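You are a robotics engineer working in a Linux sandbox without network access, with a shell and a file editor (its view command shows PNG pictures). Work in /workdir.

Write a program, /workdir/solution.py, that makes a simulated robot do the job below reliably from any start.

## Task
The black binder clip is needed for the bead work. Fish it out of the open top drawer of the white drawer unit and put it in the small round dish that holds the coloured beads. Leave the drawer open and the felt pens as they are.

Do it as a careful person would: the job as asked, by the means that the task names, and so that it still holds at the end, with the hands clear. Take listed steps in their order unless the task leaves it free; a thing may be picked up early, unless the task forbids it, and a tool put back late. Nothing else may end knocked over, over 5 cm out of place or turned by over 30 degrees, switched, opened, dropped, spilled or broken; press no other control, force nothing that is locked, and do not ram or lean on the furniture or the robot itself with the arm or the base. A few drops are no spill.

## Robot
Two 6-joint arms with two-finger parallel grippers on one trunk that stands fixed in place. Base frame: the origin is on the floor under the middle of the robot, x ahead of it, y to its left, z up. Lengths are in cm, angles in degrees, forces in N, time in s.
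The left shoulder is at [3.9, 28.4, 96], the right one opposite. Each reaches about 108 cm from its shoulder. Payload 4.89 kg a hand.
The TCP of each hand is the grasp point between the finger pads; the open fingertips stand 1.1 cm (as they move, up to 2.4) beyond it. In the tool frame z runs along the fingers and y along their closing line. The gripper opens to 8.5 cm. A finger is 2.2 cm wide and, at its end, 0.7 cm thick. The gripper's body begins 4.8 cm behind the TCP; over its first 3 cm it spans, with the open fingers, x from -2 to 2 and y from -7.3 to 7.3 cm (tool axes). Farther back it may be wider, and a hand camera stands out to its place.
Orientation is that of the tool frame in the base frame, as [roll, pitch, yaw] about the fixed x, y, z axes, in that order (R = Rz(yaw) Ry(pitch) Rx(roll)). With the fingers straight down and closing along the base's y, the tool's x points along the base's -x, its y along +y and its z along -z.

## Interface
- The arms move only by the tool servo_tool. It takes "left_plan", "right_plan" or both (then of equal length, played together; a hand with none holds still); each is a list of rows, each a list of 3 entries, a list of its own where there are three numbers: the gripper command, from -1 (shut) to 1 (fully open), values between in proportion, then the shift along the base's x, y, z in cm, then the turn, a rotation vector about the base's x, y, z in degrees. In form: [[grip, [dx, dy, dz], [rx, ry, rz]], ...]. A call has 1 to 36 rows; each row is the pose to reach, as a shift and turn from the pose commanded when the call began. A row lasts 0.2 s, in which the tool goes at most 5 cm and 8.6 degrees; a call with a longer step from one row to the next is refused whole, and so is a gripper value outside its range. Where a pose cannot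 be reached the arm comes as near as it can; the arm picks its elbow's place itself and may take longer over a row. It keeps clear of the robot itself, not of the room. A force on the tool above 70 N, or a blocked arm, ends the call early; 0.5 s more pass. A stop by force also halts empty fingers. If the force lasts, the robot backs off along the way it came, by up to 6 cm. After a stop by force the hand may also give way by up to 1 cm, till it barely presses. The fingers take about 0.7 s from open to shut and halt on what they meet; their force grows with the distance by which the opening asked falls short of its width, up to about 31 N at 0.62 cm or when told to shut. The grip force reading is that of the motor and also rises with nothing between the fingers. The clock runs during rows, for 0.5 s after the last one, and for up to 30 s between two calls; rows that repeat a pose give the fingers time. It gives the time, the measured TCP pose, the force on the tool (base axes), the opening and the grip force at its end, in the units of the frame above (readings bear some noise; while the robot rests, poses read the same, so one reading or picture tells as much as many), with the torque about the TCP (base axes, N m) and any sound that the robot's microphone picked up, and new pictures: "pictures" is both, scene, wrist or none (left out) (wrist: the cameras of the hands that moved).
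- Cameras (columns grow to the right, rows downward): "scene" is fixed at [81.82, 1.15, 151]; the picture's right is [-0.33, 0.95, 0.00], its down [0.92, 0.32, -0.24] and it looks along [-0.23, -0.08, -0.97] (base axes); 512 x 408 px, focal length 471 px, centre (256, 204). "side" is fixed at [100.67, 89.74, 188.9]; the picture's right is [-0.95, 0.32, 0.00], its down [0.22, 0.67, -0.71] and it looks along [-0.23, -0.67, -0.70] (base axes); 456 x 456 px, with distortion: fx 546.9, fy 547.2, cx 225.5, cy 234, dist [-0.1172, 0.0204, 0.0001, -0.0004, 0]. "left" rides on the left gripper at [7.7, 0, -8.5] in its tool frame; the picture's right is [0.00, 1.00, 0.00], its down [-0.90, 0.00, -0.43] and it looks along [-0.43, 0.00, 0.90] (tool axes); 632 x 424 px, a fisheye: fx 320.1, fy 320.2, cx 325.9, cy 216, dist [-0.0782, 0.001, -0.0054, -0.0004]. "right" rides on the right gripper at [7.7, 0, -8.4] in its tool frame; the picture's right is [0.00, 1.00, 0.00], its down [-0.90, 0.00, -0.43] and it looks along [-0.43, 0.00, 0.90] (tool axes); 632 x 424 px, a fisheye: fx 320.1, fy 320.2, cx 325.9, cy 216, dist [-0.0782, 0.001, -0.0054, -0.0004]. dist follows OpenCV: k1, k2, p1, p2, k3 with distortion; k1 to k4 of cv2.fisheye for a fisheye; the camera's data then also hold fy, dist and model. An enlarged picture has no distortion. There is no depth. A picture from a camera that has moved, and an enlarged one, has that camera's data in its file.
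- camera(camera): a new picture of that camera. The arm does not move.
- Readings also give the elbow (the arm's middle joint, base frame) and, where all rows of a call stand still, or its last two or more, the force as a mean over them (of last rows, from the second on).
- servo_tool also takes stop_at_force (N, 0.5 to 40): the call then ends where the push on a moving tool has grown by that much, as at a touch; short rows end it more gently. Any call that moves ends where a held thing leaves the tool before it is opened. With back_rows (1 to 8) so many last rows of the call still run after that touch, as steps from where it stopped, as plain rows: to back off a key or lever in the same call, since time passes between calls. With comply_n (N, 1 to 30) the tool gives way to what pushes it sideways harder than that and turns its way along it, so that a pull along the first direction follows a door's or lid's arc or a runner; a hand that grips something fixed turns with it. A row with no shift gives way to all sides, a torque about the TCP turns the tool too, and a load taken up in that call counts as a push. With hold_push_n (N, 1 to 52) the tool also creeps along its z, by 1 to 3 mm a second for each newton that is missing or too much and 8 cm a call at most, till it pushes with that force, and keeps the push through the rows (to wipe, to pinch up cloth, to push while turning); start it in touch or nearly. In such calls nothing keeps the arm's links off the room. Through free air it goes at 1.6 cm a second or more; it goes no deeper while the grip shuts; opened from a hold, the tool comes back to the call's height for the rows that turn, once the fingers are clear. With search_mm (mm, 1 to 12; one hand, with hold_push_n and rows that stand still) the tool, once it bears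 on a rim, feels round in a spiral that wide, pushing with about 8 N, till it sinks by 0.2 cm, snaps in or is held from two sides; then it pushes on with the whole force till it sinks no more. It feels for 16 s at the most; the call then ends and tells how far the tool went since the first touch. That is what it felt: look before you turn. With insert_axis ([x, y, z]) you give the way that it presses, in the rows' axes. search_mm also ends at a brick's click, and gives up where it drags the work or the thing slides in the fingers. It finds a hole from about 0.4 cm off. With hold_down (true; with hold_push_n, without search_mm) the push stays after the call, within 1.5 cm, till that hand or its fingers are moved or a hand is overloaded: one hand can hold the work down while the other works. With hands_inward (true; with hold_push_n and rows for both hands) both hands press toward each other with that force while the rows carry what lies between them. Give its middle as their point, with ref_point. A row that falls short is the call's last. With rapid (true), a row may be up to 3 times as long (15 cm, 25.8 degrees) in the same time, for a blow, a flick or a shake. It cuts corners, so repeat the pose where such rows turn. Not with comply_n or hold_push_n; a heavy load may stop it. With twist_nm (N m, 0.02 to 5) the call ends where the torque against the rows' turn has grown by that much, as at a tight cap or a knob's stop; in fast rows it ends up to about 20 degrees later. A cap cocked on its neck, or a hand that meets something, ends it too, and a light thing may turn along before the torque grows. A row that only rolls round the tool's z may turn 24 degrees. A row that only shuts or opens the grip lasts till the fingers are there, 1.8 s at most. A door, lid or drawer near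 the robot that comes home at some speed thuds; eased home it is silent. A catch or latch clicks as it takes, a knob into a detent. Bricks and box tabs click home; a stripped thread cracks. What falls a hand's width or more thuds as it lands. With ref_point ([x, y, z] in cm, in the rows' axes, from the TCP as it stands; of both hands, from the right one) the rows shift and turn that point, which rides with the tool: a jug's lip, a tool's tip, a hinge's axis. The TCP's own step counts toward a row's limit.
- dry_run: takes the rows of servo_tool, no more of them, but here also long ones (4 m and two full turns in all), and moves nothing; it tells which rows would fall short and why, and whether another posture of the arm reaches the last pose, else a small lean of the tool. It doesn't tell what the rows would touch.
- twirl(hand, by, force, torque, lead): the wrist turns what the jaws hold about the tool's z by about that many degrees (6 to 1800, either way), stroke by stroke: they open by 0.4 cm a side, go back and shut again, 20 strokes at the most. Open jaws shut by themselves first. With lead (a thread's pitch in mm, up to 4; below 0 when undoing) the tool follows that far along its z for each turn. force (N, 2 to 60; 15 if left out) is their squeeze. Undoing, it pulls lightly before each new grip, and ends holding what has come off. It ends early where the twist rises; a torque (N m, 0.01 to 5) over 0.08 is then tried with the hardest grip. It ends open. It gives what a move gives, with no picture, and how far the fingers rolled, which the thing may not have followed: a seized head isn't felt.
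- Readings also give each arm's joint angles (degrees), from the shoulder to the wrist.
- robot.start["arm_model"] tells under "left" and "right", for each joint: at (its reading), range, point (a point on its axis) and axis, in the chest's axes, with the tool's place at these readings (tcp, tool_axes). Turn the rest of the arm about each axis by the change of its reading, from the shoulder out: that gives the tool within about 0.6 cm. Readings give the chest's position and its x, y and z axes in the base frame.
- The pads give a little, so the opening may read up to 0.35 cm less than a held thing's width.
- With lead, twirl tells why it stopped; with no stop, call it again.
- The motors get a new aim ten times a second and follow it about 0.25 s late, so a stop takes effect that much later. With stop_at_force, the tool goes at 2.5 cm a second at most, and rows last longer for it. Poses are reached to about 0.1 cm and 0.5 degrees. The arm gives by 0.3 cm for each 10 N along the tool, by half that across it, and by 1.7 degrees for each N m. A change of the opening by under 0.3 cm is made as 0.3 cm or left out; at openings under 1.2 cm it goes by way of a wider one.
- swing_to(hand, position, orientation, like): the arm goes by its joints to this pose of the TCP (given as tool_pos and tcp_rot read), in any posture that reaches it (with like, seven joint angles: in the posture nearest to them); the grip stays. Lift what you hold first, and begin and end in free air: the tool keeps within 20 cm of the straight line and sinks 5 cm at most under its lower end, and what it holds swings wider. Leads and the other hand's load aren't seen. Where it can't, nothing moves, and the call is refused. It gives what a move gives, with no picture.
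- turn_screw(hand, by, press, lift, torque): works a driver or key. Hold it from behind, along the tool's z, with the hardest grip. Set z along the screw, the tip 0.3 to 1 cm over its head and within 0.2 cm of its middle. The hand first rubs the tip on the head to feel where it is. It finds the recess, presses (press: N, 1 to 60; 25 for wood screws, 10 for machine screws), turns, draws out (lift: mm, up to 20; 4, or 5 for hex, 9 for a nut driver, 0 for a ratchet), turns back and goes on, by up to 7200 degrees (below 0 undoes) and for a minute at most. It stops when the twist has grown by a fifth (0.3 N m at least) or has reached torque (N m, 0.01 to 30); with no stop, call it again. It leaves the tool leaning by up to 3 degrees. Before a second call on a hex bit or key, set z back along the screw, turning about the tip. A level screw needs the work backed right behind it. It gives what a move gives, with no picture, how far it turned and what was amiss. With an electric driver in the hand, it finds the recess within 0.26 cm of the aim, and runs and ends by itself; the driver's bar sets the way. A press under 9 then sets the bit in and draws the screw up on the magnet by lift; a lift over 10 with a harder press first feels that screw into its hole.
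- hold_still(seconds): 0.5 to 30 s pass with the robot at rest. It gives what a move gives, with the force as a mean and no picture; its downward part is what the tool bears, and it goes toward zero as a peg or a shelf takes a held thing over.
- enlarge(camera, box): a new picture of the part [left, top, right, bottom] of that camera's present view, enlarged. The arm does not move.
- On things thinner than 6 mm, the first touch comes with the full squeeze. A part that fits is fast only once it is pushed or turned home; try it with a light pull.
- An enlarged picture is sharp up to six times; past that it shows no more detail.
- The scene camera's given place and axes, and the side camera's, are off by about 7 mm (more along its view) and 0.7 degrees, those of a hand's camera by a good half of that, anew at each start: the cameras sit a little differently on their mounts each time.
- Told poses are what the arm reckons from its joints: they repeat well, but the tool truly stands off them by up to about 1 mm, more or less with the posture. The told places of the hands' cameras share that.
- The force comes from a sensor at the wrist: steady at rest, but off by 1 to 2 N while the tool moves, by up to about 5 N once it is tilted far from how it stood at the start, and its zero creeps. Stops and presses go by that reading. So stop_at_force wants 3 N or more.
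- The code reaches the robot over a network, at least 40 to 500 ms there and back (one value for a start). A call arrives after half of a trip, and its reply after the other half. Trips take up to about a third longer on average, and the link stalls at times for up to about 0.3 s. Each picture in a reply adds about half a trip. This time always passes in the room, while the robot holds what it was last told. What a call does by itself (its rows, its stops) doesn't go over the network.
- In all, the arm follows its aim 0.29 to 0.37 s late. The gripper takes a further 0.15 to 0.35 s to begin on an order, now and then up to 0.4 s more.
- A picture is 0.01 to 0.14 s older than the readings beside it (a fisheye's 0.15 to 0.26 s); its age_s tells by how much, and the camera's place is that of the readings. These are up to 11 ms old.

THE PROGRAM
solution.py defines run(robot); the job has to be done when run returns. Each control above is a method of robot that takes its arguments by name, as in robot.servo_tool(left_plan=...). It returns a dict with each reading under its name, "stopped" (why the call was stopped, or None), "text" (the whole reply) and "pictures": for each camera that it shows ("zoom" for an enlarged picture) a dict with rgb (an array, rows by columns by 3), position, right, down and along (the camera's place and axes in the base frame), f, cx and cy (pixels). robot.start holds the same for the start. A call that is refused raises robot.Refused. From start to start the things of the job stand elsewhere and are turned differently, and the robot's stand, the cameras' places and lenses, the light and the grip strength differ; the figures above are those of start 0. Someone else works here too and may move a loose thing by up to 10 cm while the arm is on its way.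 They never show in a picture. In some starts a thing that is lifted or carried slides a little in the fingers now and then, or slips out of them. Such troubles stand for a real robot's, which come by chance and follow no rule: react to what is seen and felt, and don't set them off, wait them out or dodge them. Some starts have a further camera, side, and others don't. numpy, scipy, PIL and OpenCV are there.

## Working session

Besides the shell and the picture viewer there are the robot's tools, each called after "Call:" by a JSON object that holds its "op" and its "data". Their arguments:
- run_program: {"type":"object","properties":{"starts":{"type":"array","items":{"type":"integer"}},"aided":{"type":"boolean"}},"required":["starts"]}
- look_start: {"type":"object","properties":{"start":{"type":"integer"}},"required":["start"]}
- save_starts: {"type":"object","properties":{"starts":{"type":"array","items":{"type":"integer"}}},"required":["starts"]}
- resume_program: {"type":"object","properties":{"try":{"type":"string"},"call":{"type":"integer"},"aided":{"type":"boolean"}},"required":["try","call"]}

Start 0 reads:
time_s: 0.0
left_tool_pos: [63.39, 19.73, 91.58]
left_tcp_rot: [180.0, 0.0, -180.0]
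left_contact_force: [0.0, 0.0, 0.0]
left_wrist_torque: [0.0, 0.0, 0.0]
left_grip_width: 8.53
left_gripper_force: 0.0
left_joint angles: [8.6, 22.2, 0.0, 97.6, 119.9, 90.0, 8.6]
left_elbow: [21.79, 38.9, 135.3]
right_tool_pos: [57.62, -34.28, 93.98]
right_tcp_rot: [-179.9, -0.1, -179.9]
right_contact_force: [0.0, 0.0, 0.0]
right_wrist_torque: [0.0, 0.0, 0.0]
right_grip_width: 8.53
right_gripper_force: 0.1
right_joint angles: [-6.3, 9.0, 0.0, 111.3, 120.2, 90.1, -6.4]
right_elbow: [12.69, -41.99, 138.01]
chest position: [0.01, -0.02, 96.0]
chest axes: [[1.0, -0.0002, 0.0], [0.0002, 1.0, 0.0], [0.0, 0.0, 1.0]]
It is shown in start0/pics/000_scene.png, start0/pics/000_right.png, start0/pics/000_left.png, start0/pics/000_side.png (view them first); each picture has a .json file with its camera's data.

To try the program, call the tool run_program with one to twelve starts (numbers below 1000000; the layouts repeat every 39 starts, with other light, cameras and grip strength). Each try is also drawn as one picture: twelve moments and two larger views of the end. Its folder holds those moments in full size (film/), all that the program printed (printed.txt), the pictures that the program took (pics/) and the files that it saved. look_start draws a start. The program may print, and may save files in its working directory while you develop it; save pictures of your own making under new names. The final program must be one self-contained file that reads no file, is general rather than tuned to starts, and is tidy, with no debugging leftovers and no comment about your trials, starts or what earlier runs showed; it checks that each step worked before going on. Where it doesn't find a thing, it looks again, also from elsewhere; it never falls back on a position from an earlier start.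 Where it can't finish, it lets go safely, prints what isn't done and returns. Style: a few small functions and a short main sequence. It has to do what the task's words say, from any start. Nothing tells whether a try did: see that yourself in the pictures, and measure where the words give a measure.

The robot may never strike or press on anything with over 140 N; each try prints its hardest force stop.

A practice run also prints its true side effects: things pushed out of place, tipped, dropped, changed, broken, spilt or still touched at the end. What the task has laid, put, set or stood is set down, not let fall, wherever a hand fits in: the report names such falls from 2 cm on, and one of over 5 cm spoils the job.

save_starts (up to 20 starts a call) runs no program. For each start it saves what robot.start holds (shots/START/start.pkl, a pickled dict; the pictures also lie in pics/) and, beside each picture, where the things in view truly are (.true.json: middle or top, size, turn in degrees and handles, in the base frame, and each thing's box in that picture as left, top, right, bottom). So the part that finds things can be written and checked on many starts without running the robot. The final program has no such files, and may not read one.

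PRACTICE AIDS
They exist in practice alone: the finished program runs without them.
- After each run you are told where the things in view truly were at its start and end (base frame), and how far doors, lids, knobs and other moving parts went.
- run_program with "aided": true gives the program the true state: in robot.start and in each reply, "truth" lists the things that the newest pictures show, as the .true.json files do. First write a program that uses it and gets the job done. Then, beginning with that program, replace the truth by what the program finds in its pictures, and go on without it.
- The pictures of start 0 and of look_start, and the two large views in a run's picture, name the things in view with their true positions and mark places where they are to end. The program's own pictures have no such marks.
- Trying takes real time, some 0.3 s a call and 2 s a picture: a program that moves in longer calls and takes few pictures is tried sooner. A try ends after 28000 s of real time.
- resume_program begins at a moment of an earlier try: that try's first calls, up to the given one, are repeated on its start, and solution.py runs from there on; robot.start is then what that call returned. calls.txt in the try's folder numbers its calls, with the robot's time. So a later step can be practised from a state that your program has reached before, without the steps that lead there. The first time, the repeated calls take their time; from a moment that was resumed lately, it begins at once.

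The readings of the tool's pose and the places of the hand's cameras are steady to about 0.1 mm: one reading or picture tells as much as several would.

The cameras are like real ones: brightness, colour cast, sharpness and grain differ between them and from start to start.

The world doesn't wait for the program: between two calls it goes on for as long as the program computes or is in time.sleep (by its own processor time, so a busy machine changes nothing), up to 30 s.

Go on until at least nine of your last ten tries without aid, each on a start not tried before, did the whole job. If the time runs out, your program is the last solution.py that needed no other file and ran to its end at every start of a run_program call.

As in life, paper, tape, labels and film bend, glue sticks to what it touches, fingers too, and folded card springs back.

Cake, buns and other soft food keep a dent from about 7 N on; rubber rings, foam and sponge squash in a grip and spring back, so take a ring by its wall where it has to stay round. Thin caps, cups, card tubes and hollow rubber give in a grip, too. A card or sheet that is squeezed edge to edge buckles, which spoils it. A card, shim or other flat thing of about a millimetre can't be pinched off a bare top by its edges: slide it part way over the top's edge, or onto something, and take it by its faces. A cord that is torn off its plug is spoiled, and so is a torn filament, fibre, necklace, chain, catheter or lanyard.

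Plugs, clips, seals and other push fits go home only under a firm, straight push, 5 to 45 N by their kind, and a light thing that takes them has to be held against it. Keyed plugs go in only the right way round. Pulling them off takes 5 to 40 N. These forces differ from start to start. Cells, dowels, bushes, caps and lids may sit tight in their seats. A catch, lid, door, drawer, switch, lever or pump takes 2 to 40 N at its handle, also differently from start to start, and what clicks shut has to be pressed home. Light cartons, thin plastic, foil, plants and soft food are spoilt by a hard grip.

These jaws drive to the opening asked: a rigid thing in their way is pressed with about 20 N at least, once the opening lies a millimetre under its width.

```bash
cd /workdir; ls -laR . | head -50; cat start0/pics/*.json; nproc; python3 -c "import cv2,sys;print(cv2.__version__,sys.version)"; pip list 2>/dev/null
```

```text
.:
total 16
drwxr-xr-x  4 agent agent 4096 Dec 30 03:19 .
drwxr-xr-x 22 root  root  4096 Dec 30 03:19 ..
drwxr-xr-x  2 agent agent 4096 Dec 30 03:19 pics
drwxr-xr-x  3 agent agent 4096 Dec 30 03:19 start0

./pics:
total 8
drwxr-xr-x 2 agent agent 4096 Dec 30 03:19 .
drwxr-xr-x 4 agent agent 4096 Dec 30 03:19 ..

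./start0:
total 12
drwxr-xr-x 3 agent agent 4096 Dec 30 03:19 .
drwxr-xr-x 4 agent agent 4096 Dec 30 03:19 ..
drwxr-xr-x 2 agent agent 4096 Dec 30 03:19 pics

./start0/pics:
total 1244
drwxr-xr-x 2 agent agent   4096 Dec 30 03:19 .
drwxr-xr-x 3 agent agent   4096 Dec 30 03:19 ..
-rw-r--r-- 1 agent agent    271 Jan  1  1970 000_left.json
-rw-r--r-- 1 agent agent 316612 Jan  1  1970 000_left.png
-rw-r--r-- 1 agent agent    271 Jan  1  1970 000_right.json
-rw-r--r-- 1 agent agent 340182 Jan  1  1970 000_right.png
-rw-r--r-- 1 agent agent    194 Jan  1  1970 000_scene.json
-rw-r--r-- 1 agent agent 304196 Jan  1  1970 000_scene.png
-rw-r--r-- 1 agent agent    274 Jan  1  1970 000_side.json
-rw-r--r-- 1 agent agent 278372 Jan  1  1970 000_side.png
{"position": [55.67, 19.67, 100.05], "right": [0.0003, 1.0, -0.0011], "down": [0.9034, 0.0002, 0.4287], "along": [0.4287, -0.0011, -0.9034], "f": 320.1, "cx": 325.9, "cy": 216.0, "fy": 320.2, "dist": [-0.0782, 0.001, -0.0054, -0.0004], "model": "fisheye", "age_s": 0.166}{"position": [49.94, -34.41, 102.59], "right": [-0.0012, 1.0, -0.0025], "down": [0.904, 0.0021, 0.4276], "along": [0.4276, -0.0017, -0.904], "f": 320.1, "cx": 325.9, "cy": 216.0, "fy": 320.2, "dist": [-0.0782, 0.001, -0.0054, -0.0004], "model": "fisheye", "age_s": 0.232}{"position": [81.82, 1.15, 151.0], "right": [-0.3259, 0.9454, 0.0], "down": [0.9172, 0.3161, -0.2427], "along": [-0.2294, -0.0791, -0.9701], "f": 470.6, "cx": 256.0, "cy": 204.0, "age_s": 0.047}{"position": [100.67, 89.74, 188.9], "right": [-0.948, 0.3184, 0.0], "down": [0.2238, 0.6663, -0.7113], "along": [-0.2265, -0.6743, -0.7028], "f": 546.9, "cx": 225.5, "cy": 234.0, "fy": 547.2, "dist": [-0.1172, 0.0204, 0.0001, -0.0004, 0], "model": "radial", "age_s": 0.054}2
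4.12.0 3.13.15 (main, Aug  5 2026, 12:25:43) [GCC 15.3.0]
```

View /workdir/start0/pics/000_scene.png

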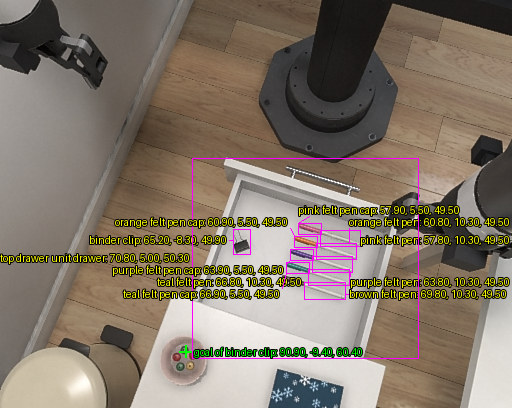

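View /workdir/start0/pics/000_right.png

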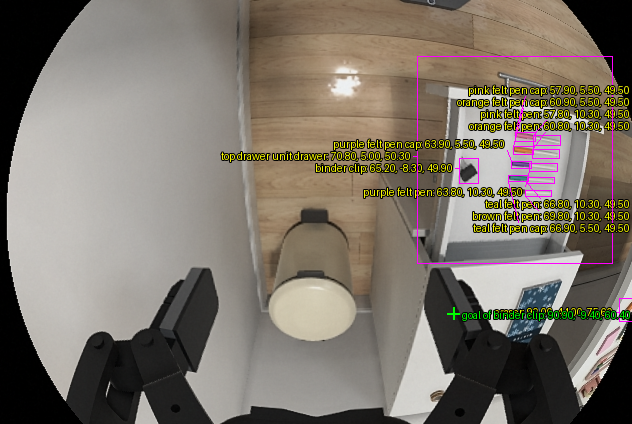

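View /workdir/start0/pics/000_left.png

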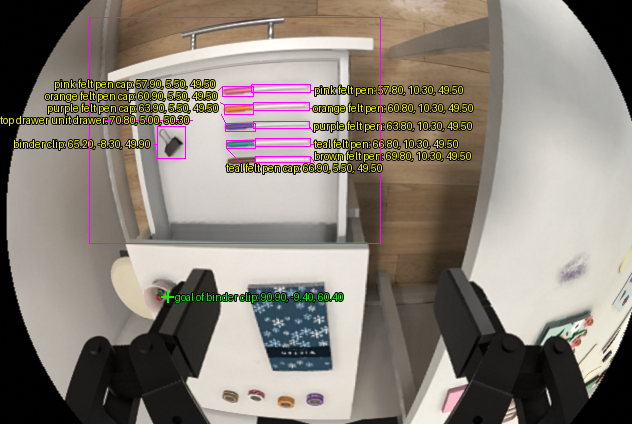

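View /workdir/start0/pics/000_side.png

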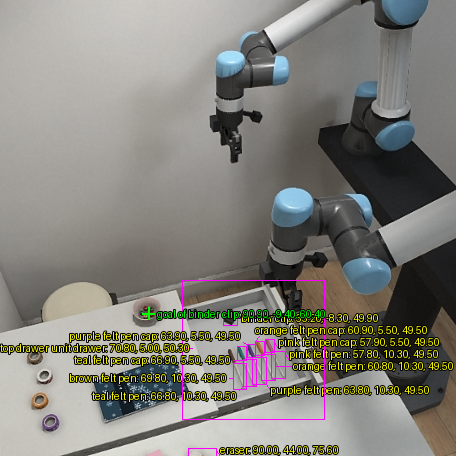

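Call:
{"op": "save_starts", "data": {"starts": [0,1,2,3,4,5,6,7,8,9,10,11,12,13,14,15,16,17,18,19]}}

```text
shots/0: start.pkl, pics/000_scene.true.json, pics/000_right.true.json, pics/000_left.true.json, pics/000_side.true.json
shots/1: start.pkl, pics/000_scene.true.json, pics/000_right.true.json, pics/000_left.true.json, pics/000_side.true.json
shots/2: start.pkl, pics/000_scene.true.json, pics/000_right.true.json, pics/000_left.true.json, pics/000_side.true.json
shots/3: start.pkl, pics/000_scene.true.json, pics/000_right.true.json, pics/000_left.true.json, pics/000_side.true.json
shots/4: start.pkl, pics/000_scene.true.json, pics/000_right.true.json, pics/000_left.true.json, pics/000_side.true.json
shots/5: start.pkl, pics/000_scene.true.json, pics/000_right.true.json, pics/000_left.true.json, pics/000_side.true.json
shots/6: start.pkl, pics/000_scene.true.json, pics/000_right.true.json, pics/000_left.true.json, pics/000_side.true.json
shots/7: start.pkl, pics/000_scene.true.json, pics/000_right.true.json, pics/000_left.true.json, pics/000_side.true.json
shots/8: start.pkl, pics/000_scene.true.json, pics/000_right.true.json, pics/000_left.true.json, pics/000_side.true.json
shots/9: start.pkl, pics/000_scene.true.json, pics/000_right.true.json, pics/000_left.true.json, pics/000_side.true.json
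shots/10: start.pkl, pics/000_scene.true.json, pics/000_right.true.json, pics/000_left.true.json, pics/000_side.true.json
shots/11: start.pkl, pics/000_scene.true.json, pics/000_right.true.json, pics/000_left.true.json, pics/000_side.true.json
shots/12: start.pkl, pics/000_scene.true.json, pics/000_right.true.json, pics/000_left.true.json, pics/000_side.true.json
shots/13: start.pkl, pics/000_scene.true.json, pics/000_right.true.json, pics/000_left.true.json, pics/000_side.true.json
shots/14: start.pkl, pics/000_scene.true.json, pics/000_right.true.json, pics/000_left.true.json, pics/000_side.true.json
shots/15: start.pkl, pics/000_scene.true.json, pics/000_right.true.json, pics/000_left.true.json, pics/000_side.true.json
shots/16: start.pkl, pics/000_scene.true.json, pics/000_right.true.json, pics/000_left.true.json, pics/000_side.true.json
shots/17: start.pkl, pics/000_scene.true.json, pics/000_right.true.json, pics/000_left.true.json, pics/000_side.true.json
shots/18: start.pkl, pics/000_scene.true.json, pics/000_right.true.json, pics/000_left.true.json, pics/000_side.true.json
shots/19: start.pkl, pics/000_scene.true.json, pics/000_right.true.json, pics/000_left.true.json, pics/000_side.true.json
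```

```bash
cd /workdir; ls shots/0 shots/0/pics; cat shots/0/pics/000_scene.true.json; echo; python3 -c "
import pickle
d=pickle.load(open('shots/0/start.pkl','rb'))
for k,v in d.items():
    if k=='pictures':
        for c,p in v.items(): print(c,{a:(b if a!='rgb' else b.shape) for a,b in p.items()})
    else: print(k,repr(v))
"; for i in $(seq 0 19); do ls shots/$i/pics | grep -c png; done | xargs
```

```text
shots/0:
pics
start.pkl

shots/0/pics:
000_left.json
000_left.png
000_left.true.json
000_right.json
000_right.png
000_right.true.json
000_scene.json
000_scene.png
000_scene.true.json
000_side.json
000_side.png
000_side.true.json
{"time_s": 0.0, "things": [{"name": "binder clip", "centre": [65.2, -8.3, 49.9], "size": [3.2, 5.3, 1.7], "yaw": 129.0, "tilt": 0, "foot_top_z": [49.0, 50.7], "box": [233, 229, 250, 254]}, {"name": "bead dish", "top": [90.9, -9.4, 60.4], "size": [4.4, 4.4], "yaw": -84.0}, {"name": "eraser", "centre": [90.0, 44.0, 75.6], "size": [6.2, 2.2, 1.2], "yaw": -60.0, "tilt": 0, "foot_top_z": [75.0, 76.2]}, {"name": "purple felt pen", "centre": [63.8, 10.3, 49.5], "size": [0.9, 0.9, 13.4], "yaw": -168.0, "tilt": 90, "foot_top_z": [49.0, 50.0], "box": [312, 256, 352, 272]}, {"name": "orange felt pen", "centre": [60.8, 10.3, 49.5], "size": [0.9, 0.9, 13.4], "yaw": -168.0, "tilt": 90, "foot_top_z": [49.0, 50.0], "box": [316, 243, 356, 259]}, {"name": "teal felt pen", "centre": [66.8, 10.3, 49.5], "size": [0.9, 0.9, 13.4], "yaw": -168.0, "tilt": 90, "foot_top_z": [49.0, 50.0], "box": [308, 269, 349, 285]}, {"name": "pink felt pen", "centre": [57.8, 10.3, 49.5], "size": [0.9, 0.9, 13.4], "yaw": -168.0, "tilt": 90, "foot_top_z": [49.0, 50.0], "box": [320, 230, 360, 246]}, {"name": "brown felt pen", "centre": [69.8, 10.3, 49.5], "size": [0.9, 0.9, 13.4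], "yaw": -168.0, "tilt": 90, "foot_top_z": [49.0, 50.0], "box": [304, 282, 345, 299]}, {"name": "top drawer unit drawer", "centre": [70.8, 5.0, 50.3], "handles": [[46.7, 5.0, 51.6]], "moves": "slides", "axis": [-1.0, 0.0, 0.0], "now": 30.0, "shut_open": [0.0, 45.5], "box": [192, 158, 418, 358]}, {"name": "purple felt pen cap", "centre": [63.9, 5.5, 49.5], "size": [1.0, 1.2, 5.0], "yaw": -170.0, "tilt": 90, "foot_top_z": [49.0, 50.0], "box": [290, 249, 313, 260]}, {"name": "orange felt pen cap", "centre": [60.9, 5.5, 49.5], "size": [1.0, 1.2, 5.0], "yaw": -170.0, "tilt": 90, "foot_top_z": [49.0, 50.0], "box": [294, 236, 317, 247]}, {"name": "teal felt pen cap", "centre": [66.9, 5.5, 49.5], "size": [1.0, 1.2, 5.0], "yaw": -170.0, "tilt": 90, "foot_top_z": [49.0, 50.0], "box": [286, 262, 309, 273]}, {"name": "pink felt pen cap", "centre": [57.9, 5.5, 49.5], "size": [1.0, 1.2, 5.0], "yaw": -170.0, "tilt": 90, "foot_top_z": [49.0, 50.0], "box": [298, 223, 321, 234]}]}
stopped None
text 'time_s: 0.0\nleft_tool_pos: [63.39, 19.73, 91.58]\nleft_tcp_rot: [180.0, 0.0, -180.0]\nleft_contact_force: [0.0, 0.0, 0.0]\nleft_wrist_torque: [0.0, 0.0, 0.0]\nleft_grip_width: 8.53\nleft_gripper_force: 0.0\nleft_joint angles: [8.6, 22.2, 0.0, 97.6, 119.9, 90.0, 8.6]\nleft_elbow: [21.79, 38.9, 135.3]\nright_tool_pos: [57.62, -34.28, 93.98]\nright_tcp_rot: [-179.9, -0.1, -179.9]\nright_contact_force: [0.0, 0.0, 0.0]\nright_wrist_torque: [0.0, 0.0, 0.0]\nright_grip_width: 8.53\nright_gripper_force: 0.1\nright_joint angles: [-6.3, 9.0, 0.0, 111.3, 120.2, 90.1, -6.4]\nright_elbow: [12.69, -41.99, 138.01]\nchest position: [0.01, -0.02, 96.0]\nchest axes: [[1.0, -0.0002, 0.0], [0.0002, 1.0, 0.0], [0.0, 0.0, 1.0]]'
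time_s 0.0
left_tool_pos [63.39, 19.73, 91.58]
left_tcp_rot [180.0, 0.0, -180.0]
left_contact_force [0.0, 0.0, 0.0]
left_wrist_torque [0.0, 0.0, 0.0]
left_grip_width 8.53
left_gripper_force 0.0
left_joint angles [8.6, 22.2, 0.0, 97.6, 119.9, 90.0, 8.6]
left_elbow [21.79, 38.9, 135.3]
right_tool_pos [57.62, -34.28, 93.98]
right_tcp_rot [-179.9, -0.1, -179.9]
right_contact_force [0.0, 0.0, 0.0]
right_wrist_torque [0.0, 0.0, 0.0]
right_grip_width 8.53
right_gripper_force 0.1
right_joint angles [-6.3, 9.0, 0.0, 111.3, 120.2, 90.1, -6.4]
right_elbow [12.69, -41.99, 138.01]
chest position [0.01, -0.02, 96.0]
chest axes [[1.0, -0.0002, 0.0], [0.0002, 1.0, 0.0], [0.0, 0.0, 1.0]]
scene {'position': array([ 81.82,   1.15, 151.  ]), 'right': array([-0.3259,  0.9454,  0.    ]), 'down': array([ 0.9172,  0.3161, -0.2427]), 'along': array([-0.2294, -0.0791, -0.9701]), 'f': 470.6, 'cx': 256.0, 'cy': 204.0, 'age_s': 0.047, 'rgb': (408, 512, 3)}
right {'position': array([ 49.94, -34.41, 102.59]), 'right': array([-0.0012,  1.    , -0.0025]), 'down': array([0.904 , 0.0021, 0.4276]), 'along': array([ 0.4276, -0.0017, -0.904 ]), 'f': 320.1, 'cx': 325.9, 'cy': 216.0, 'fy': 320.2, 'dist': array([-0.0782,  0.001 , -0.0054, -0.0004]), 'model': 'fisheye', 'age_s': 0.232, 'rgb': (424, 632, 3)}
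left {'position': array([ 55.67,  19.67, 100.05]), 'right': array([ 3.0e-04,  1.0e+00, -1.1e-03]), 'down': array([9.034e-01, 2.000e-04, 4.287e-01]), 'along': array([ 0.4287, -0.0011, -0.9034]), 'f': 320.1, 'cx': 325.9, 'cy': 216.0, 'fy': 320.2, 'dist': array([-0.0782,  0.001 , -0.0054, -0.0004]), 'model': 'fisheye', 'age_s': 0.166, 'rgb': (424, 632, 3)}
side {'position': array([100.67,  89.74, 188.9 ]), 'right': array([-0.948 ,  0.3184,  0.    ]), 'down': array([ 0.2238,  0.6663, -0.7113]), 'along': array([-0.2265, -0.6743, -0.7028]), 'f': 546.9, 'cx': 225.5, 'cy': 234.0, 'fy': 547.2, 'dist': array([-1.172e-01,  2.040e-02,  1.000e-04, -4.000e-04,  0.000e+00]), 'model': 'radial', 'age_s': 0.054, 'rgb': (456, 456, 3)}
arm_model {'left': {'at': [8.63, 22.23, 0.0, 97.65, 119.87, 90.01, 8.61], 'range': [[-170.0, 170.0], [-95.0, 112.0], [0.0, 0.0], [2.0, 164.0], [-66.0, 273.0], [-170.0, 170.0], [-175.0, 175.0]], 'point': [[6.0, 42.0, 0.0], [3.93, 28.36, 0.0], [3.93, 28.36, 0.0], [21.79, 38.89, 39.34], [55.4, 33.79, 19.82], [53.49, 21.24, 19.82], [63.37, 19.74, 9.81]], 'axis': [[0.0, 0.0, -1.0], [0.1501, 0.9887, 0.0], [0.0, 0.0, 0.0], [0.1501, 0.9887, 0.0], [-0.1501, -0.9887, 0.0], [0.9887, -0.1501, -0.0001], [0.0001, -0.0001, 1.0]], 'slides': [False, False, False, False, False, False, False], 'tcp': [63.37, 19.74, -4.39], 'tool_axes': [[-1.0, 0.0004, 0.0001], [0.0004, 1.0, 0.0001], [-0.0001, 0.0001, -1.0]]}, 'right': {'at': [-6.31, 8.99, 0.0, 111.3, 120.24, 90.09, -6.39], 'range': [[-170.0, 170.0], [-95.0, 112.0], [0.0, 0.0], [2.0, 164.0], [-66.0, 273.0], [-170.0, 170.0], [-175.0, 175.0]], 'point': [[6.0, -42.0, 0.0], [7.52, -28.28, 0.0], [7.52, -28.28, 0.0], [12.68, -42.04, 41.98], [46.32, -45.76, 22.2], [47.72, -33.14, 22.2], [57.65, -34.25, 12.19]], 'axis': [[0.0, 0.0, 1.0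], [0.11, 0.9939, 0.0], [0.0, 0.0, 0.0], [0.11, 0.9939, 0.0], [-0.11, -0.9939, 0.0], [-0.9939, 0.11, 0.001], [-0.0011, -0.0015, -1.0]], 'slides': [False, False, False, False, False, False, False], 'tcp': [57.63, -34.27, -2.01], 'tool_axes': [[-1.0, -0.0014, 0.0011], [-0.0014, 1.0, -0.0015], [-0.0011, -0.0015, -1.0]]}}
4 4 4 4 4 4 4 4 4 4 4 4 4 4 4 4 4 4 4 4
```

Call:
{"op": "save_starts", "data": {"starts": [20,21,22,23,24,25,26,27,28,29,30,31,32,33,34,35,36,37,38,39]}}

```text
shots/20: start.pkl, pics/000_scene.true.json, pics/000_right.true.json, pics/000_left.true.json, pics/000_side.true.json
shots/21: start.pkl, pics/000_scene.true.json, pics/000_right.true.json, pics/000_left.true.json, pics/000_side.true.json
shots/22: start.pkl, pics/000_scene.true.json, pics/000_right.true.json, pics/000_left.true.json, pics/000_side.true.json
shots/23: start.pkl, pics/000_scene.true.json, pics/000_right.true.json, pics/000_left.true.json, pics/000_side.true.json
shots/24: start.pkl, pics/000_scene.true.json, pics/000_right.true.json, pics/000_left.true.json, pics/000_side.true.json
shots/25: start.pkl, pics/000_scene.true.json, pics/000_right.true.json, pics/000_left.true.json, pics/000_side.true.json
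shots/26: start.pkl, pics/000_scene.true.json, pics/000_right.true.json, pics/000_left.true.json, pics/000_side.true.json
shots/27: start.pkl, pics/000_scene.true.json, pics/000_right.true.json, pics/000_left.true.json, pics/000_side.true.json
shots/28: start.pkl, pics/000_scene.true.json, pics/000_right.true.json, pics/000_left.true.json, pics/000_side.true.json
shots/29: start.pkl, pics/000_scene.true.json, pics/000_right.true.json, pics/000_left.true.json, pics/000_side.true.json
shots/30: start.pkl, pics/000_scene.true.json, pics/000_right.true.json, pics/000_left.true.json, pics/000_side.true.json
shots/31: start.pkl, pics/000_scene.true.json, pics/000_right.true.json, pics/000_left.true.json, pics/000_side.true.json
shots/32: start.pkl, pics/000_scene.true.json, pics/000_right.true.json, pics/000_left.true.json, pics/000_side.true.json
shots/33: start.pkl, pics/000_scene.true.json, pics/000_right.true.json, pics/000_left.true.json, pics/000_side.true.json
shots/34: start.pkl, pics/000_scene.true.json, pics/000_right.true.json, pics/000_left.true.json, pics/000_side.true.json
shots/35: start.pkl, pics/000_scene.true.json, pics/000_right.true.json, pics/000_left.true.json, pics/000_side.true.json
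shots/36: start.pkl, pics/000_scene.true.json, pics/000_right.true.json, pics/000_left.true.json, pics/000_side.true.json
shots/37: start.pkl, pics/000_scene.true.json, pics/000_right.true.json, pics/000_left.true.json, pics/000_side.true.json
shots/38: start.pkl, pics/000_scene.true.json, pics/000_right.true.json, pics/000_left.true.json, pics/000_side.true.json
shots/39: start.pkl, pics/000_scene.true.json, pics/000_right.true.json, pics/000_left.true.json, pics/000_side.true.json
```

```bash
cd /workdir; cat > tab.py <<'E'
import pickle,json,glob,sys,os
def truth(s):
    T={}
    for f in glob.glob(f'shots/{s}/pics/*.true.json'):
        for t in json.load(open(f))['things']: T.setdefault(t['name'],t)
    return T
if __name__=='__main__':
  for s in sorted(int(x) for x in os.listdir('shots')):
    d=pickle.load(open(f'shots/{s}/start.pkl','rb'));T=truth(s)
    c=T.get('binder clip',{});b=T.get('bead dish',{});dr=[v for k,v in T.items() if 'drawer' in k]
    print(s,'clip',c.get('centre'),c.get('size'),c.get('yaw'),c.get('tilt'),'dish',b.get('top'),b.get('size'),'dr',[(x['centre'],x['axis'],x['now']) for x in dr],'L',d['left_tool_pos'],'R',d['right_tool_pos'],list(d['pictures']), d['pictures']['scene']['position'], d['chest position'])
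E
python3 tab.py
cat > mont.py <<'E'
import pickle,sys,numpy as np,cv2
cam=sys.argv[1]; ss=[int(x) for x in sys.argv[2:]]
ims=[]
for s in ss:
    d=pickle.load(open(f'shots/{s}/start.pkl','rb'))
    im=d['pictures'][cam]['rgb'][:,:,::-1].copy() if cam in d['pictures'] else np.zeros((408,512,3),np.uint8)
    im=cv2.resize(im,(512,408))
    cv2.putText(im,str(s),(5,25),0,0.9,(0,0,255),2); ims.append(im)
while len(ims)%4: ims.append(ims[0]*0)
cv2.imwrite('m.png',np.vstack([np.hstack(ims[i:i+4]) for i in range(0,len(ims),4)]))
E
python3 mont.py scene $(seq 0 11); cp m.png m1.png;python3 mont.py scene $(seq 12 23); cp m.png m2.png; python3 mont.py scene $(seq 24 39); cp m.png m3.png
```

```text
0 clip [65.2, -8.3, 49.9] [3.2, 5.3, 1.7] 129.0 0 dish [90.9, -9.4, 60.4] [4.4, 4.4] dr [([70.8, 5.0, 50.3], [-1.0, 0.0, 0.0], 30.0)] L [63.39, 19.73, 91.58] R [57.62, -34.28, 93.98] ['scene', 'right', 'left', 'side'] [ 81.82   1.15 151.  ] [0.01, -0.02, 96.0]
1 clip [76.2, 3.0, 49.9] [3.2, 5.3, 1.7] 165.0 0 dish [100.5, -12.6, 60.4] [4.4, 4.4] dr [] L [60.45, 28.16, 89.49] R [66.03, -25.18, 94.52] ['scene', 'right', 'left', 'side'] [ 99.98   6.68 149.78] [-0.01, -0.01, 96.01]
2 clip [65.5, -3.7, 49.9] [3.2, 5.3, 1.7] 87.0 0 dish [87.0, -7.7, 60.4] [4.4, 4.4] dr [([70.8, 5.0, 50.3], [-1.0, 0.0, 0.0], 30.0)] L [71.09, 30.99, 85.17] R [59.64, -37.58, 91.67] ['scene', 'right', 'left', 'side'] [ 39.08  16.1  149.9 ] [-0.01, -0.01, 96.01]
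3 clip [45.7, -58.1, 49.9] [3.2, 5.3, 1.7] 82.0 0 dish [68.9, -84.6, 60.4] [4.4, 4.4] dr [([50.1, -43.0, 50.3], [-0.71, 0.71, 0.0], 30.0)] L [55.75, -5.7, 87.1] R [42.07, -54.21, 91.97] ['scene', 'right', 'left', 'side'] [ 73.73 -38.56 160.89] [-0.0, 0.0, 96.02]
4 clip [56.4, -3.9, 49.9] [3.2, 5.3, 1.7] -90.0 0 dish [87.2, -10.0, 60.4] [4.4, 4.4] dr [] L [59.23, 24.5, 89.48] R [54.29, -24.45, 88.74] ['scene', 'right', 'left', 'side'] [ 83.94  -5.95 150.52] [-0.0, 0.0, 96.0]
5 clip [77.3, -8.3, 49.9] [3.2, 5.3, 1.7] -143.0 0 dish [94.5, -8.2, 60.4] [4.4, 4.4] dr [([75.8, 5.0, 50.3], [-1.0, 0.0, 0.0], 30.0)] L [65.86, 20.27, 84.35] R [62.01, -36.74, 86.29] ['scene', 'right', 'left', 'side'] [ 33.01  -2.59 178.  ] [0.01, 0.0, 96.02]
6 clip [64.2, -1.6, 49.9] [3.2, 5.3, 1.7] 125.0 0 dish [84.5, -3.2, 60.4] [4.4, 4.4] dr [([70.8, 5.0, 50.3], [-1.0, 0.0, 0.0], 30.0)] L [66.09, 19.8, 85.61] R [64.78, -23.55, 85.51] ['scene', 'right', 'left', 'side'] [ 42.29  -5.55 145.26] [0.01, -0.0, 95.99]
7 clip [64.9, -5.5, 49.9] [3.2, 5.3, 1.7] -49.0 0 dish [89.8, -6.1, 60.4] [4.4, 4.4] dr [] L [62.86, 21.23, 89.0] R [68.67, -34.08, 85.66] ['scene', 'right', 'left', 'side'] [ 38.15 -15.51 144.81] [-0.01, -0.01, 95.97]
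8 clip [76.1, -3.5, 49.9] [3.2, 5.3, 1.7] -22.0 0 dish [89.1, -3.7, 60.4] [4.4, 4.4] dr [] L [70.96, 33.5, 85.28] R [62.16, -28.97, 86.52] ['scene', 'right', 'left', 'side'] [ 43.2  -11.95 145.98] [-0.01, -0.0, 96.02]
9 clip [68.9, -9.5, 49.9] [3.2, 5.3, 1.7] -158.0 0 dish [80.9, -12.7, 60.4] [4.4, 4.4] dr [] L [56.48, 21.24, 91.84] R [70.69, -33.97, 94.98] ['scene', 'right', 'left', 'side'] [ 43.35  -5.05 150.51] [0.0, -0.01, 96.0]
10 clip [77.5, 0.7, 49.9] [3.2, 5.3, 1.7] -116.0 0 dish [86.2, 0.3, 60.4] [4.4, 4.4] dr [] L [68.54, 30.51, 92.14] R [68.76, -23.27, 89.93] ['scene', 'right', 'left', 'side'] [ 33.74  10.31 179.01] [0.0, 0.0, 96.01]
11 clip [68.5, -12.1, 49.9] [3.2, 5.3, 1.7] -147.0 0 dish [89.8, -7.7, 60.4] [4.4, 4.4] dr [([70.8, 0.0, 50.3], [-1.0, 0.0, 0.0], 30.0)] L [54.82, 11.68, 88.13] R [69.57, -37.04, 88.5] ['scene', 'right', 'left', 'side'] [ 50.71 -13.9  147.56] [0.01, -0.02, 95.99]
12 clip [74.4, 10.7, 49.9] [3.2, 5.3, 1.7] -156.0 0 dish [87.9, -7.4, 60.4] [4.4, 4.4] dr [] L [67.3, 38.69, 88.42] R [54.83, -26.72, 92.4] ['scene', 'right', 'left', 'side'] [ 61.11   9.97 157.58] [-0.0, -0.0, 96.0]
13 clip [54.7, -4.1, 49.9] [3.2, 5.3, 1.7] -28.0 0 dish [85.4, -11.4, 60.4] [4.4, 4.4] dr [([65.8, 5.0, 50.3], [-1.0, 0.0, 0.0], 30.0)] L [75.33, 23.0, 86.06] R [64.51, -42.95, 93.45] ['scene', 'right', 'left', 'side'] [ 41.89 -21.24 153.94] [0.01, -0.0, 96.0]
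14 clip [63.7, -9.2, 49.9] [3.2, 5.3, 1.7] 76.0 0 dish [87.0, -0.4, 60.4] [4.4, 4.4] dr [([70.8, 5.0, 50.3], [-1.0, 0.0, 0.0], 30.0)] L [60.1, 25.64, 87.03] R [56.19, -23.91, 85.5] ['scene', 'right', 'left', 'side'] [ 35.7    3.54 143.17] [-0.01, -0.01, 96.0]
15 clip [69.3, -8.8, 49.9] [3.2, 5.3, 1.7] 99.0 0 dish [87.5, -15.7, 60.4] [4.4, 4.4] dr [([70.8, 0.0, 50.3], [-1.0, 0.0, 0.0], 30.0)] L [70.24, 16.31, 90.6] R [58.38, -29.93, 94.63] ['scene', 'right', 'left', 'side'] [ 96.72  -0.77 144.45] [-0.02, 0.01, 96.0]
16 clip [68.1, -8.5, 49.9] [3.2, 5.3, 1.7] -85.0 0 dish [90.1, -9.3, 60.4] [4.4, 4.4] dr [([70.8, 5.0, 50.3], [-1.0, 0.0, 0.0], 30.0)] L [65.37, 18.43, 92.75] R [61.77, -32.61, 88.29] ['scene', 'right', 'left', 'side'] [ 84.34 -13.   147.68] [0.0, -0.01, 96.0]
17 clip [59.7, -1.9, 49.9] [3.2, 5.3, 1.7] -73.0 0 dish [89.9, -5.1, 60.4] [4.4, 4.4] dr [([70.8, 5.0, 50.3], [-1.0, 0.0, 0.0], 30.0)] L [57.97, 22.49, 87.8] R [69.99, -37.37, 93.36] ['scene', 'right', 'left', 'side'] [ 89.2  -13.25 149.51] [-0.01, 0.0, 96.02]
18 clip [66.6, -2.3, 49.9] [3.2, 5.3, 1.7] -63.0 0 dish [94.4, 0.1, 60.4] [4.4, 4.4] dr [([75.8, 5.0, 50.3], [-1.0, 0.0, 0.0], 30.0)] L [71.92, 23.93, 89.4] R [72.63, -28.13, 85.56] ['scene', 'right', 'left', 'side'] [ 41.27 -12.9  146.45] [0.01, -0.02, 96.01]
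19 clip [77.3, -0.6, 49.9] [3.2, 5.3, 1.7] 100.0 0 dish [91.4, -7.2, 60.4] [4.4, 4.4] dr [] L [55.44, 24.9, 87.17] R [62.13, -24.22, 86.2] ['scene', 'right', 'left', 'side'] [ 83.48   2.74 150.54] [-0.0, 0.01, 96.0]
20 clip [68.0, -6.0, 49.9] [3.2, 5.3, 1.7] 103.0 0 dish [81.6, -2.5, 60.4] [4.4, 4.4] dr [] L [68.42, 27.17, 86.97] R [65.85, -37.64, 87.48] ['scene', 'right', 'left', 'side'] [ 44.66 -14.91 149.61] [0.01, -0.0, 96.02]
21 clip [80.5, 11.6, 49.9] [3.2, 5.3, 1.7] 63.0 0 dish [90.8, -9.4, 60.4] [4.4, 4.4] dr [] L [59.12, 32.5, 89.72] R [55.86, -28.84, 88.76] ['scene', 'right', 'left', 'side'] [ 85.03   0.61 155.92] [0.01, -0.01, 96.01]
22 clip [70.1, -13.1, 49.9] [3.2, 5.3, 1.7] 36.0 0 dish [85.8, -6.4, 60.4] [4.4, 4.4] dr [([70.8, 0.0, 50.3], [-1.0, 0.0, 0.0], 30.0)] L [67.37, 23.54, 84.79] R [62.7, -33.04, 87.79] ['scene', 'right', 'left', 'side'] [ 97.91  -6.59 143.18] [0.0, -0.01, 96.01]
23 clip [71.1, 8.7, 49.9] [3.2, 5.3, 1.7] 48.0 0 dish [80.4, -15.1, 60.4] [4.4, 4.4] dr [] L [67.06, 31.38, 85.47] R [57.45, -31.62, 92.56] ['scene', 'right', 'left', 'side'] [ 88.51  11.64 150.84] [0.01, -0.01, 96.0]
24 clip [57.5, -4.6, 49.9] [3.2, 5.3, 1.7] -63.0 0 dish [87.0, -4.6, 60.4] [4.4, 4.4] dr [([70.8, 5.0, 50.3], [-1.0, 0.0, 0.0], 30.0)] L [68.37, 25.28, 88.91] R [58.51, -30.64, 91.83] ['scene', 'right', 'left', 'side'] [ 90.48   3.18 146.33] [-0.02, 0.02, 95.99]
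25 clip [64.8, -8.4, 49.9] [3.2, 5.3, 1.7] -133.0 0 dish [92.6, -3.7, 60.4] [4.4, 4.4] dr [] L [63.0, 21.14, 93.11] R [72.04, -28.72, 91.63] ['scene', 'right', 'left', 'side'] [ 37.1   -6.24 145.48] [-0.0, 0.0, 96.0]
26 clip [59.5, -2.3, 49.9] [3.2, 5.3, 1.7] -59.0 0 dish [84.6, -4.1, 60.4] [4.4, 4.4] dr [] L [57.31, 23.0, 91.04] R [61.14, -35.66, 86.79] ['scene', 'right', 'left', 'side'] [ 37.48  -6.26 148.43] [-0.01, 0.0, 95.99]
27 clip [58.9, -3.5, 49.9] [3.2, 5.3, 1.7] -147.0 0 dish [83.7, -8.1, 60.4] [4.4, 4.4] dr [] L [54.2, 14.2, 93.39] R [72.17, -31.82, 87.91] ['scene', 'right', 'left', 'side'] [ 76.15  -6.56 148.84] [0.0, 0.02, 96.0]
28 clip [74.8, -4.2, 49.9] [3.2, 5.3, 1.7] 13.0 0 dish [94.3, -4.9, 60.4] [4.4, 4.4] dr [] L [65.07, 23.87, 93.67] R [73.26, -28.51, 84.85] ['scene', 'right', 'left', 'side'] [ 96.63 -14.66 147.02] [-0.01, 0.01, 96.0]
29 clip [63.3, -3.6, 49.9] [3.2, 5.3, 1.7] 50.0 0 dish [82.3, 0.6, 60.4] [4.4, 4.4] dr [] L [66.25, 28.25, 93.74] R [53.72, -26.58, 85.29] ['scene', 'right', 'left', 'side'] [ 46.28   6.37 150.05] [0.02, -0.0, 95.99]
30 clip [77.3, 8.0, 49.9] [3.2, 5.3, 1.7] -124.0 0 dish [88.8, -1.9, 60.4] [4.4, 4.4] dr [([70.8, 5.0, 50.3], [-1.0, 0.0, 0.0], 30.0)] L [57.73, 21.7, 84.24] R [59.37, -27.76, 91.07] ['scene', 'right', 'left', 'side'] [ 87.56  -4.87 148.39] [-0.0, -0.0, 96.0]
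31 clip [61.6, -1.5, 49.9] [3.2, 5.3, 1.7] 104.0 0 dish [72.7, -11.5, 60.4] [4.4, 4.4] dr [] L [56.15, 20.27, 93.15] R [64.33, -37.54, 87.22] ['scene', 'right', 'left', 'side'] [ 27.63 -12.78 146.69] [0.0, -0.01, 96.0]
32 clip [68.6, -2.2, 49.9] [3.2, 5.3, 1.7] 102.0 0 dish [84.7, -9.2, 60.4] [4.4, 4.4] dr [([70.8, 5.0, 50.3], [-1.0, 0.0, 0.0], 30.0)] L [69.55, 19.35, 85.15] R [62.93, -26.8, 84.31] ['scene', 'right', 'left', 'side'] [ 44.89 -13.91 143.65] [0.01, 0.0, 96.01]
33 clip [83.7, -1.0, 49.9] [3.2, 5.3, 1.7] -43.0 0 dish [93.6, -5.1, 60.4] [4.4, 4.4] dr [] L [70.24, 19.45, 94.18] R [59.1, -27.77, 86.02] ['scene', 'right', 'left', 'side'] [ 83.3   13.79 147.24] [-0.0, -0.01, 95.99]
34 clip [71.2, -8.0, 49.9] [3.2, 5.3, 1.7] 117.0 0 dish [88.4, 0.3, 60.4] [4.4, 4.4] dr [([70.8, 5.0, 50.3], [-1.0, 0.0, 0.0], 30.0)] L [76.27, 22.48, 84.99] R [56.6, -31.54, 92.5] ['scene', 'right', 'left', 'side'] [ 91.7  -18.98 148.14] [0.01, -0.0, 96.0]
35 clip [69.1, -6.1, 49.9] [3.2, 5.3, 1.7] -153.0 0 dish [89.2, -2.3, 60.4] [4.4, 4.4] dr [] L [53.81, 15.76, 93.73] R [57.8, -25.64, 93.47] ['scene', 'right', 'left', 'side'] [ 81.3  -28.54 144.64] [0.0, -0.0, 96.0]
36 clip [66.0, -1.5, 49.9] [3.2, 5.3, 1.7] 24.0 0 dish [95.5, -12.6, 60.4] [4.4, 4.4] dr [] L [57.01, 21.35, 91.69] R [53.28, -36.04, 85.96] ['scene', 'right', 'left', 'side'] [ 93.87 -11.01 149.77] [0.01, -0.01, 96.0]
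37 clip [60.4, -6.9, 49.9] [3.2, 5.3, 1.7] -163.0 0 dish [86.2, -11.1, 60.4] [4.4, 4.4] dr [([70.8, 5.0, 50.3], [-1.0, 0.0, 0.0], 30.0)] L [69.73, 15.2, 88.72] R [56.22, -32.01, 94.11] ['scene', 'right', 'left', 'side'] [ 36.17 -19.85 145.31] [-0.0, -0.0, 96.01]
38 clip [65.1, -10.8, 49.9] [3.2, 5.3, 1.7] -102.0 0 dish [90.0, -12.9, 60.4] [4.4, 4.4] dr [([70.8, 0.0, 50.3], [-1.0, 0.0, 0.0], 30.0)] L [63.28, 13.26, 85.13] R [62.81, -38.71, 89.62] ['scene', 'right', 'left', 'side'] [ 54.17 -19.41 149.48] [0.02, 0.01, 95.98]
39 clip [65.2, -8.3, 49.9] [3.2, 5.3, 1.7] 129.0 0 dish [90.9, -9.4, 60.4] [4.4, 4.4] dr [] L [68.95, 25.02, 92.2] R [54.04, -30.51, 84.95] ['scene', 'right', 'left', 'side'] [ 79.59   0.7  149.97] [0.0, -0.01, 95.99]
```

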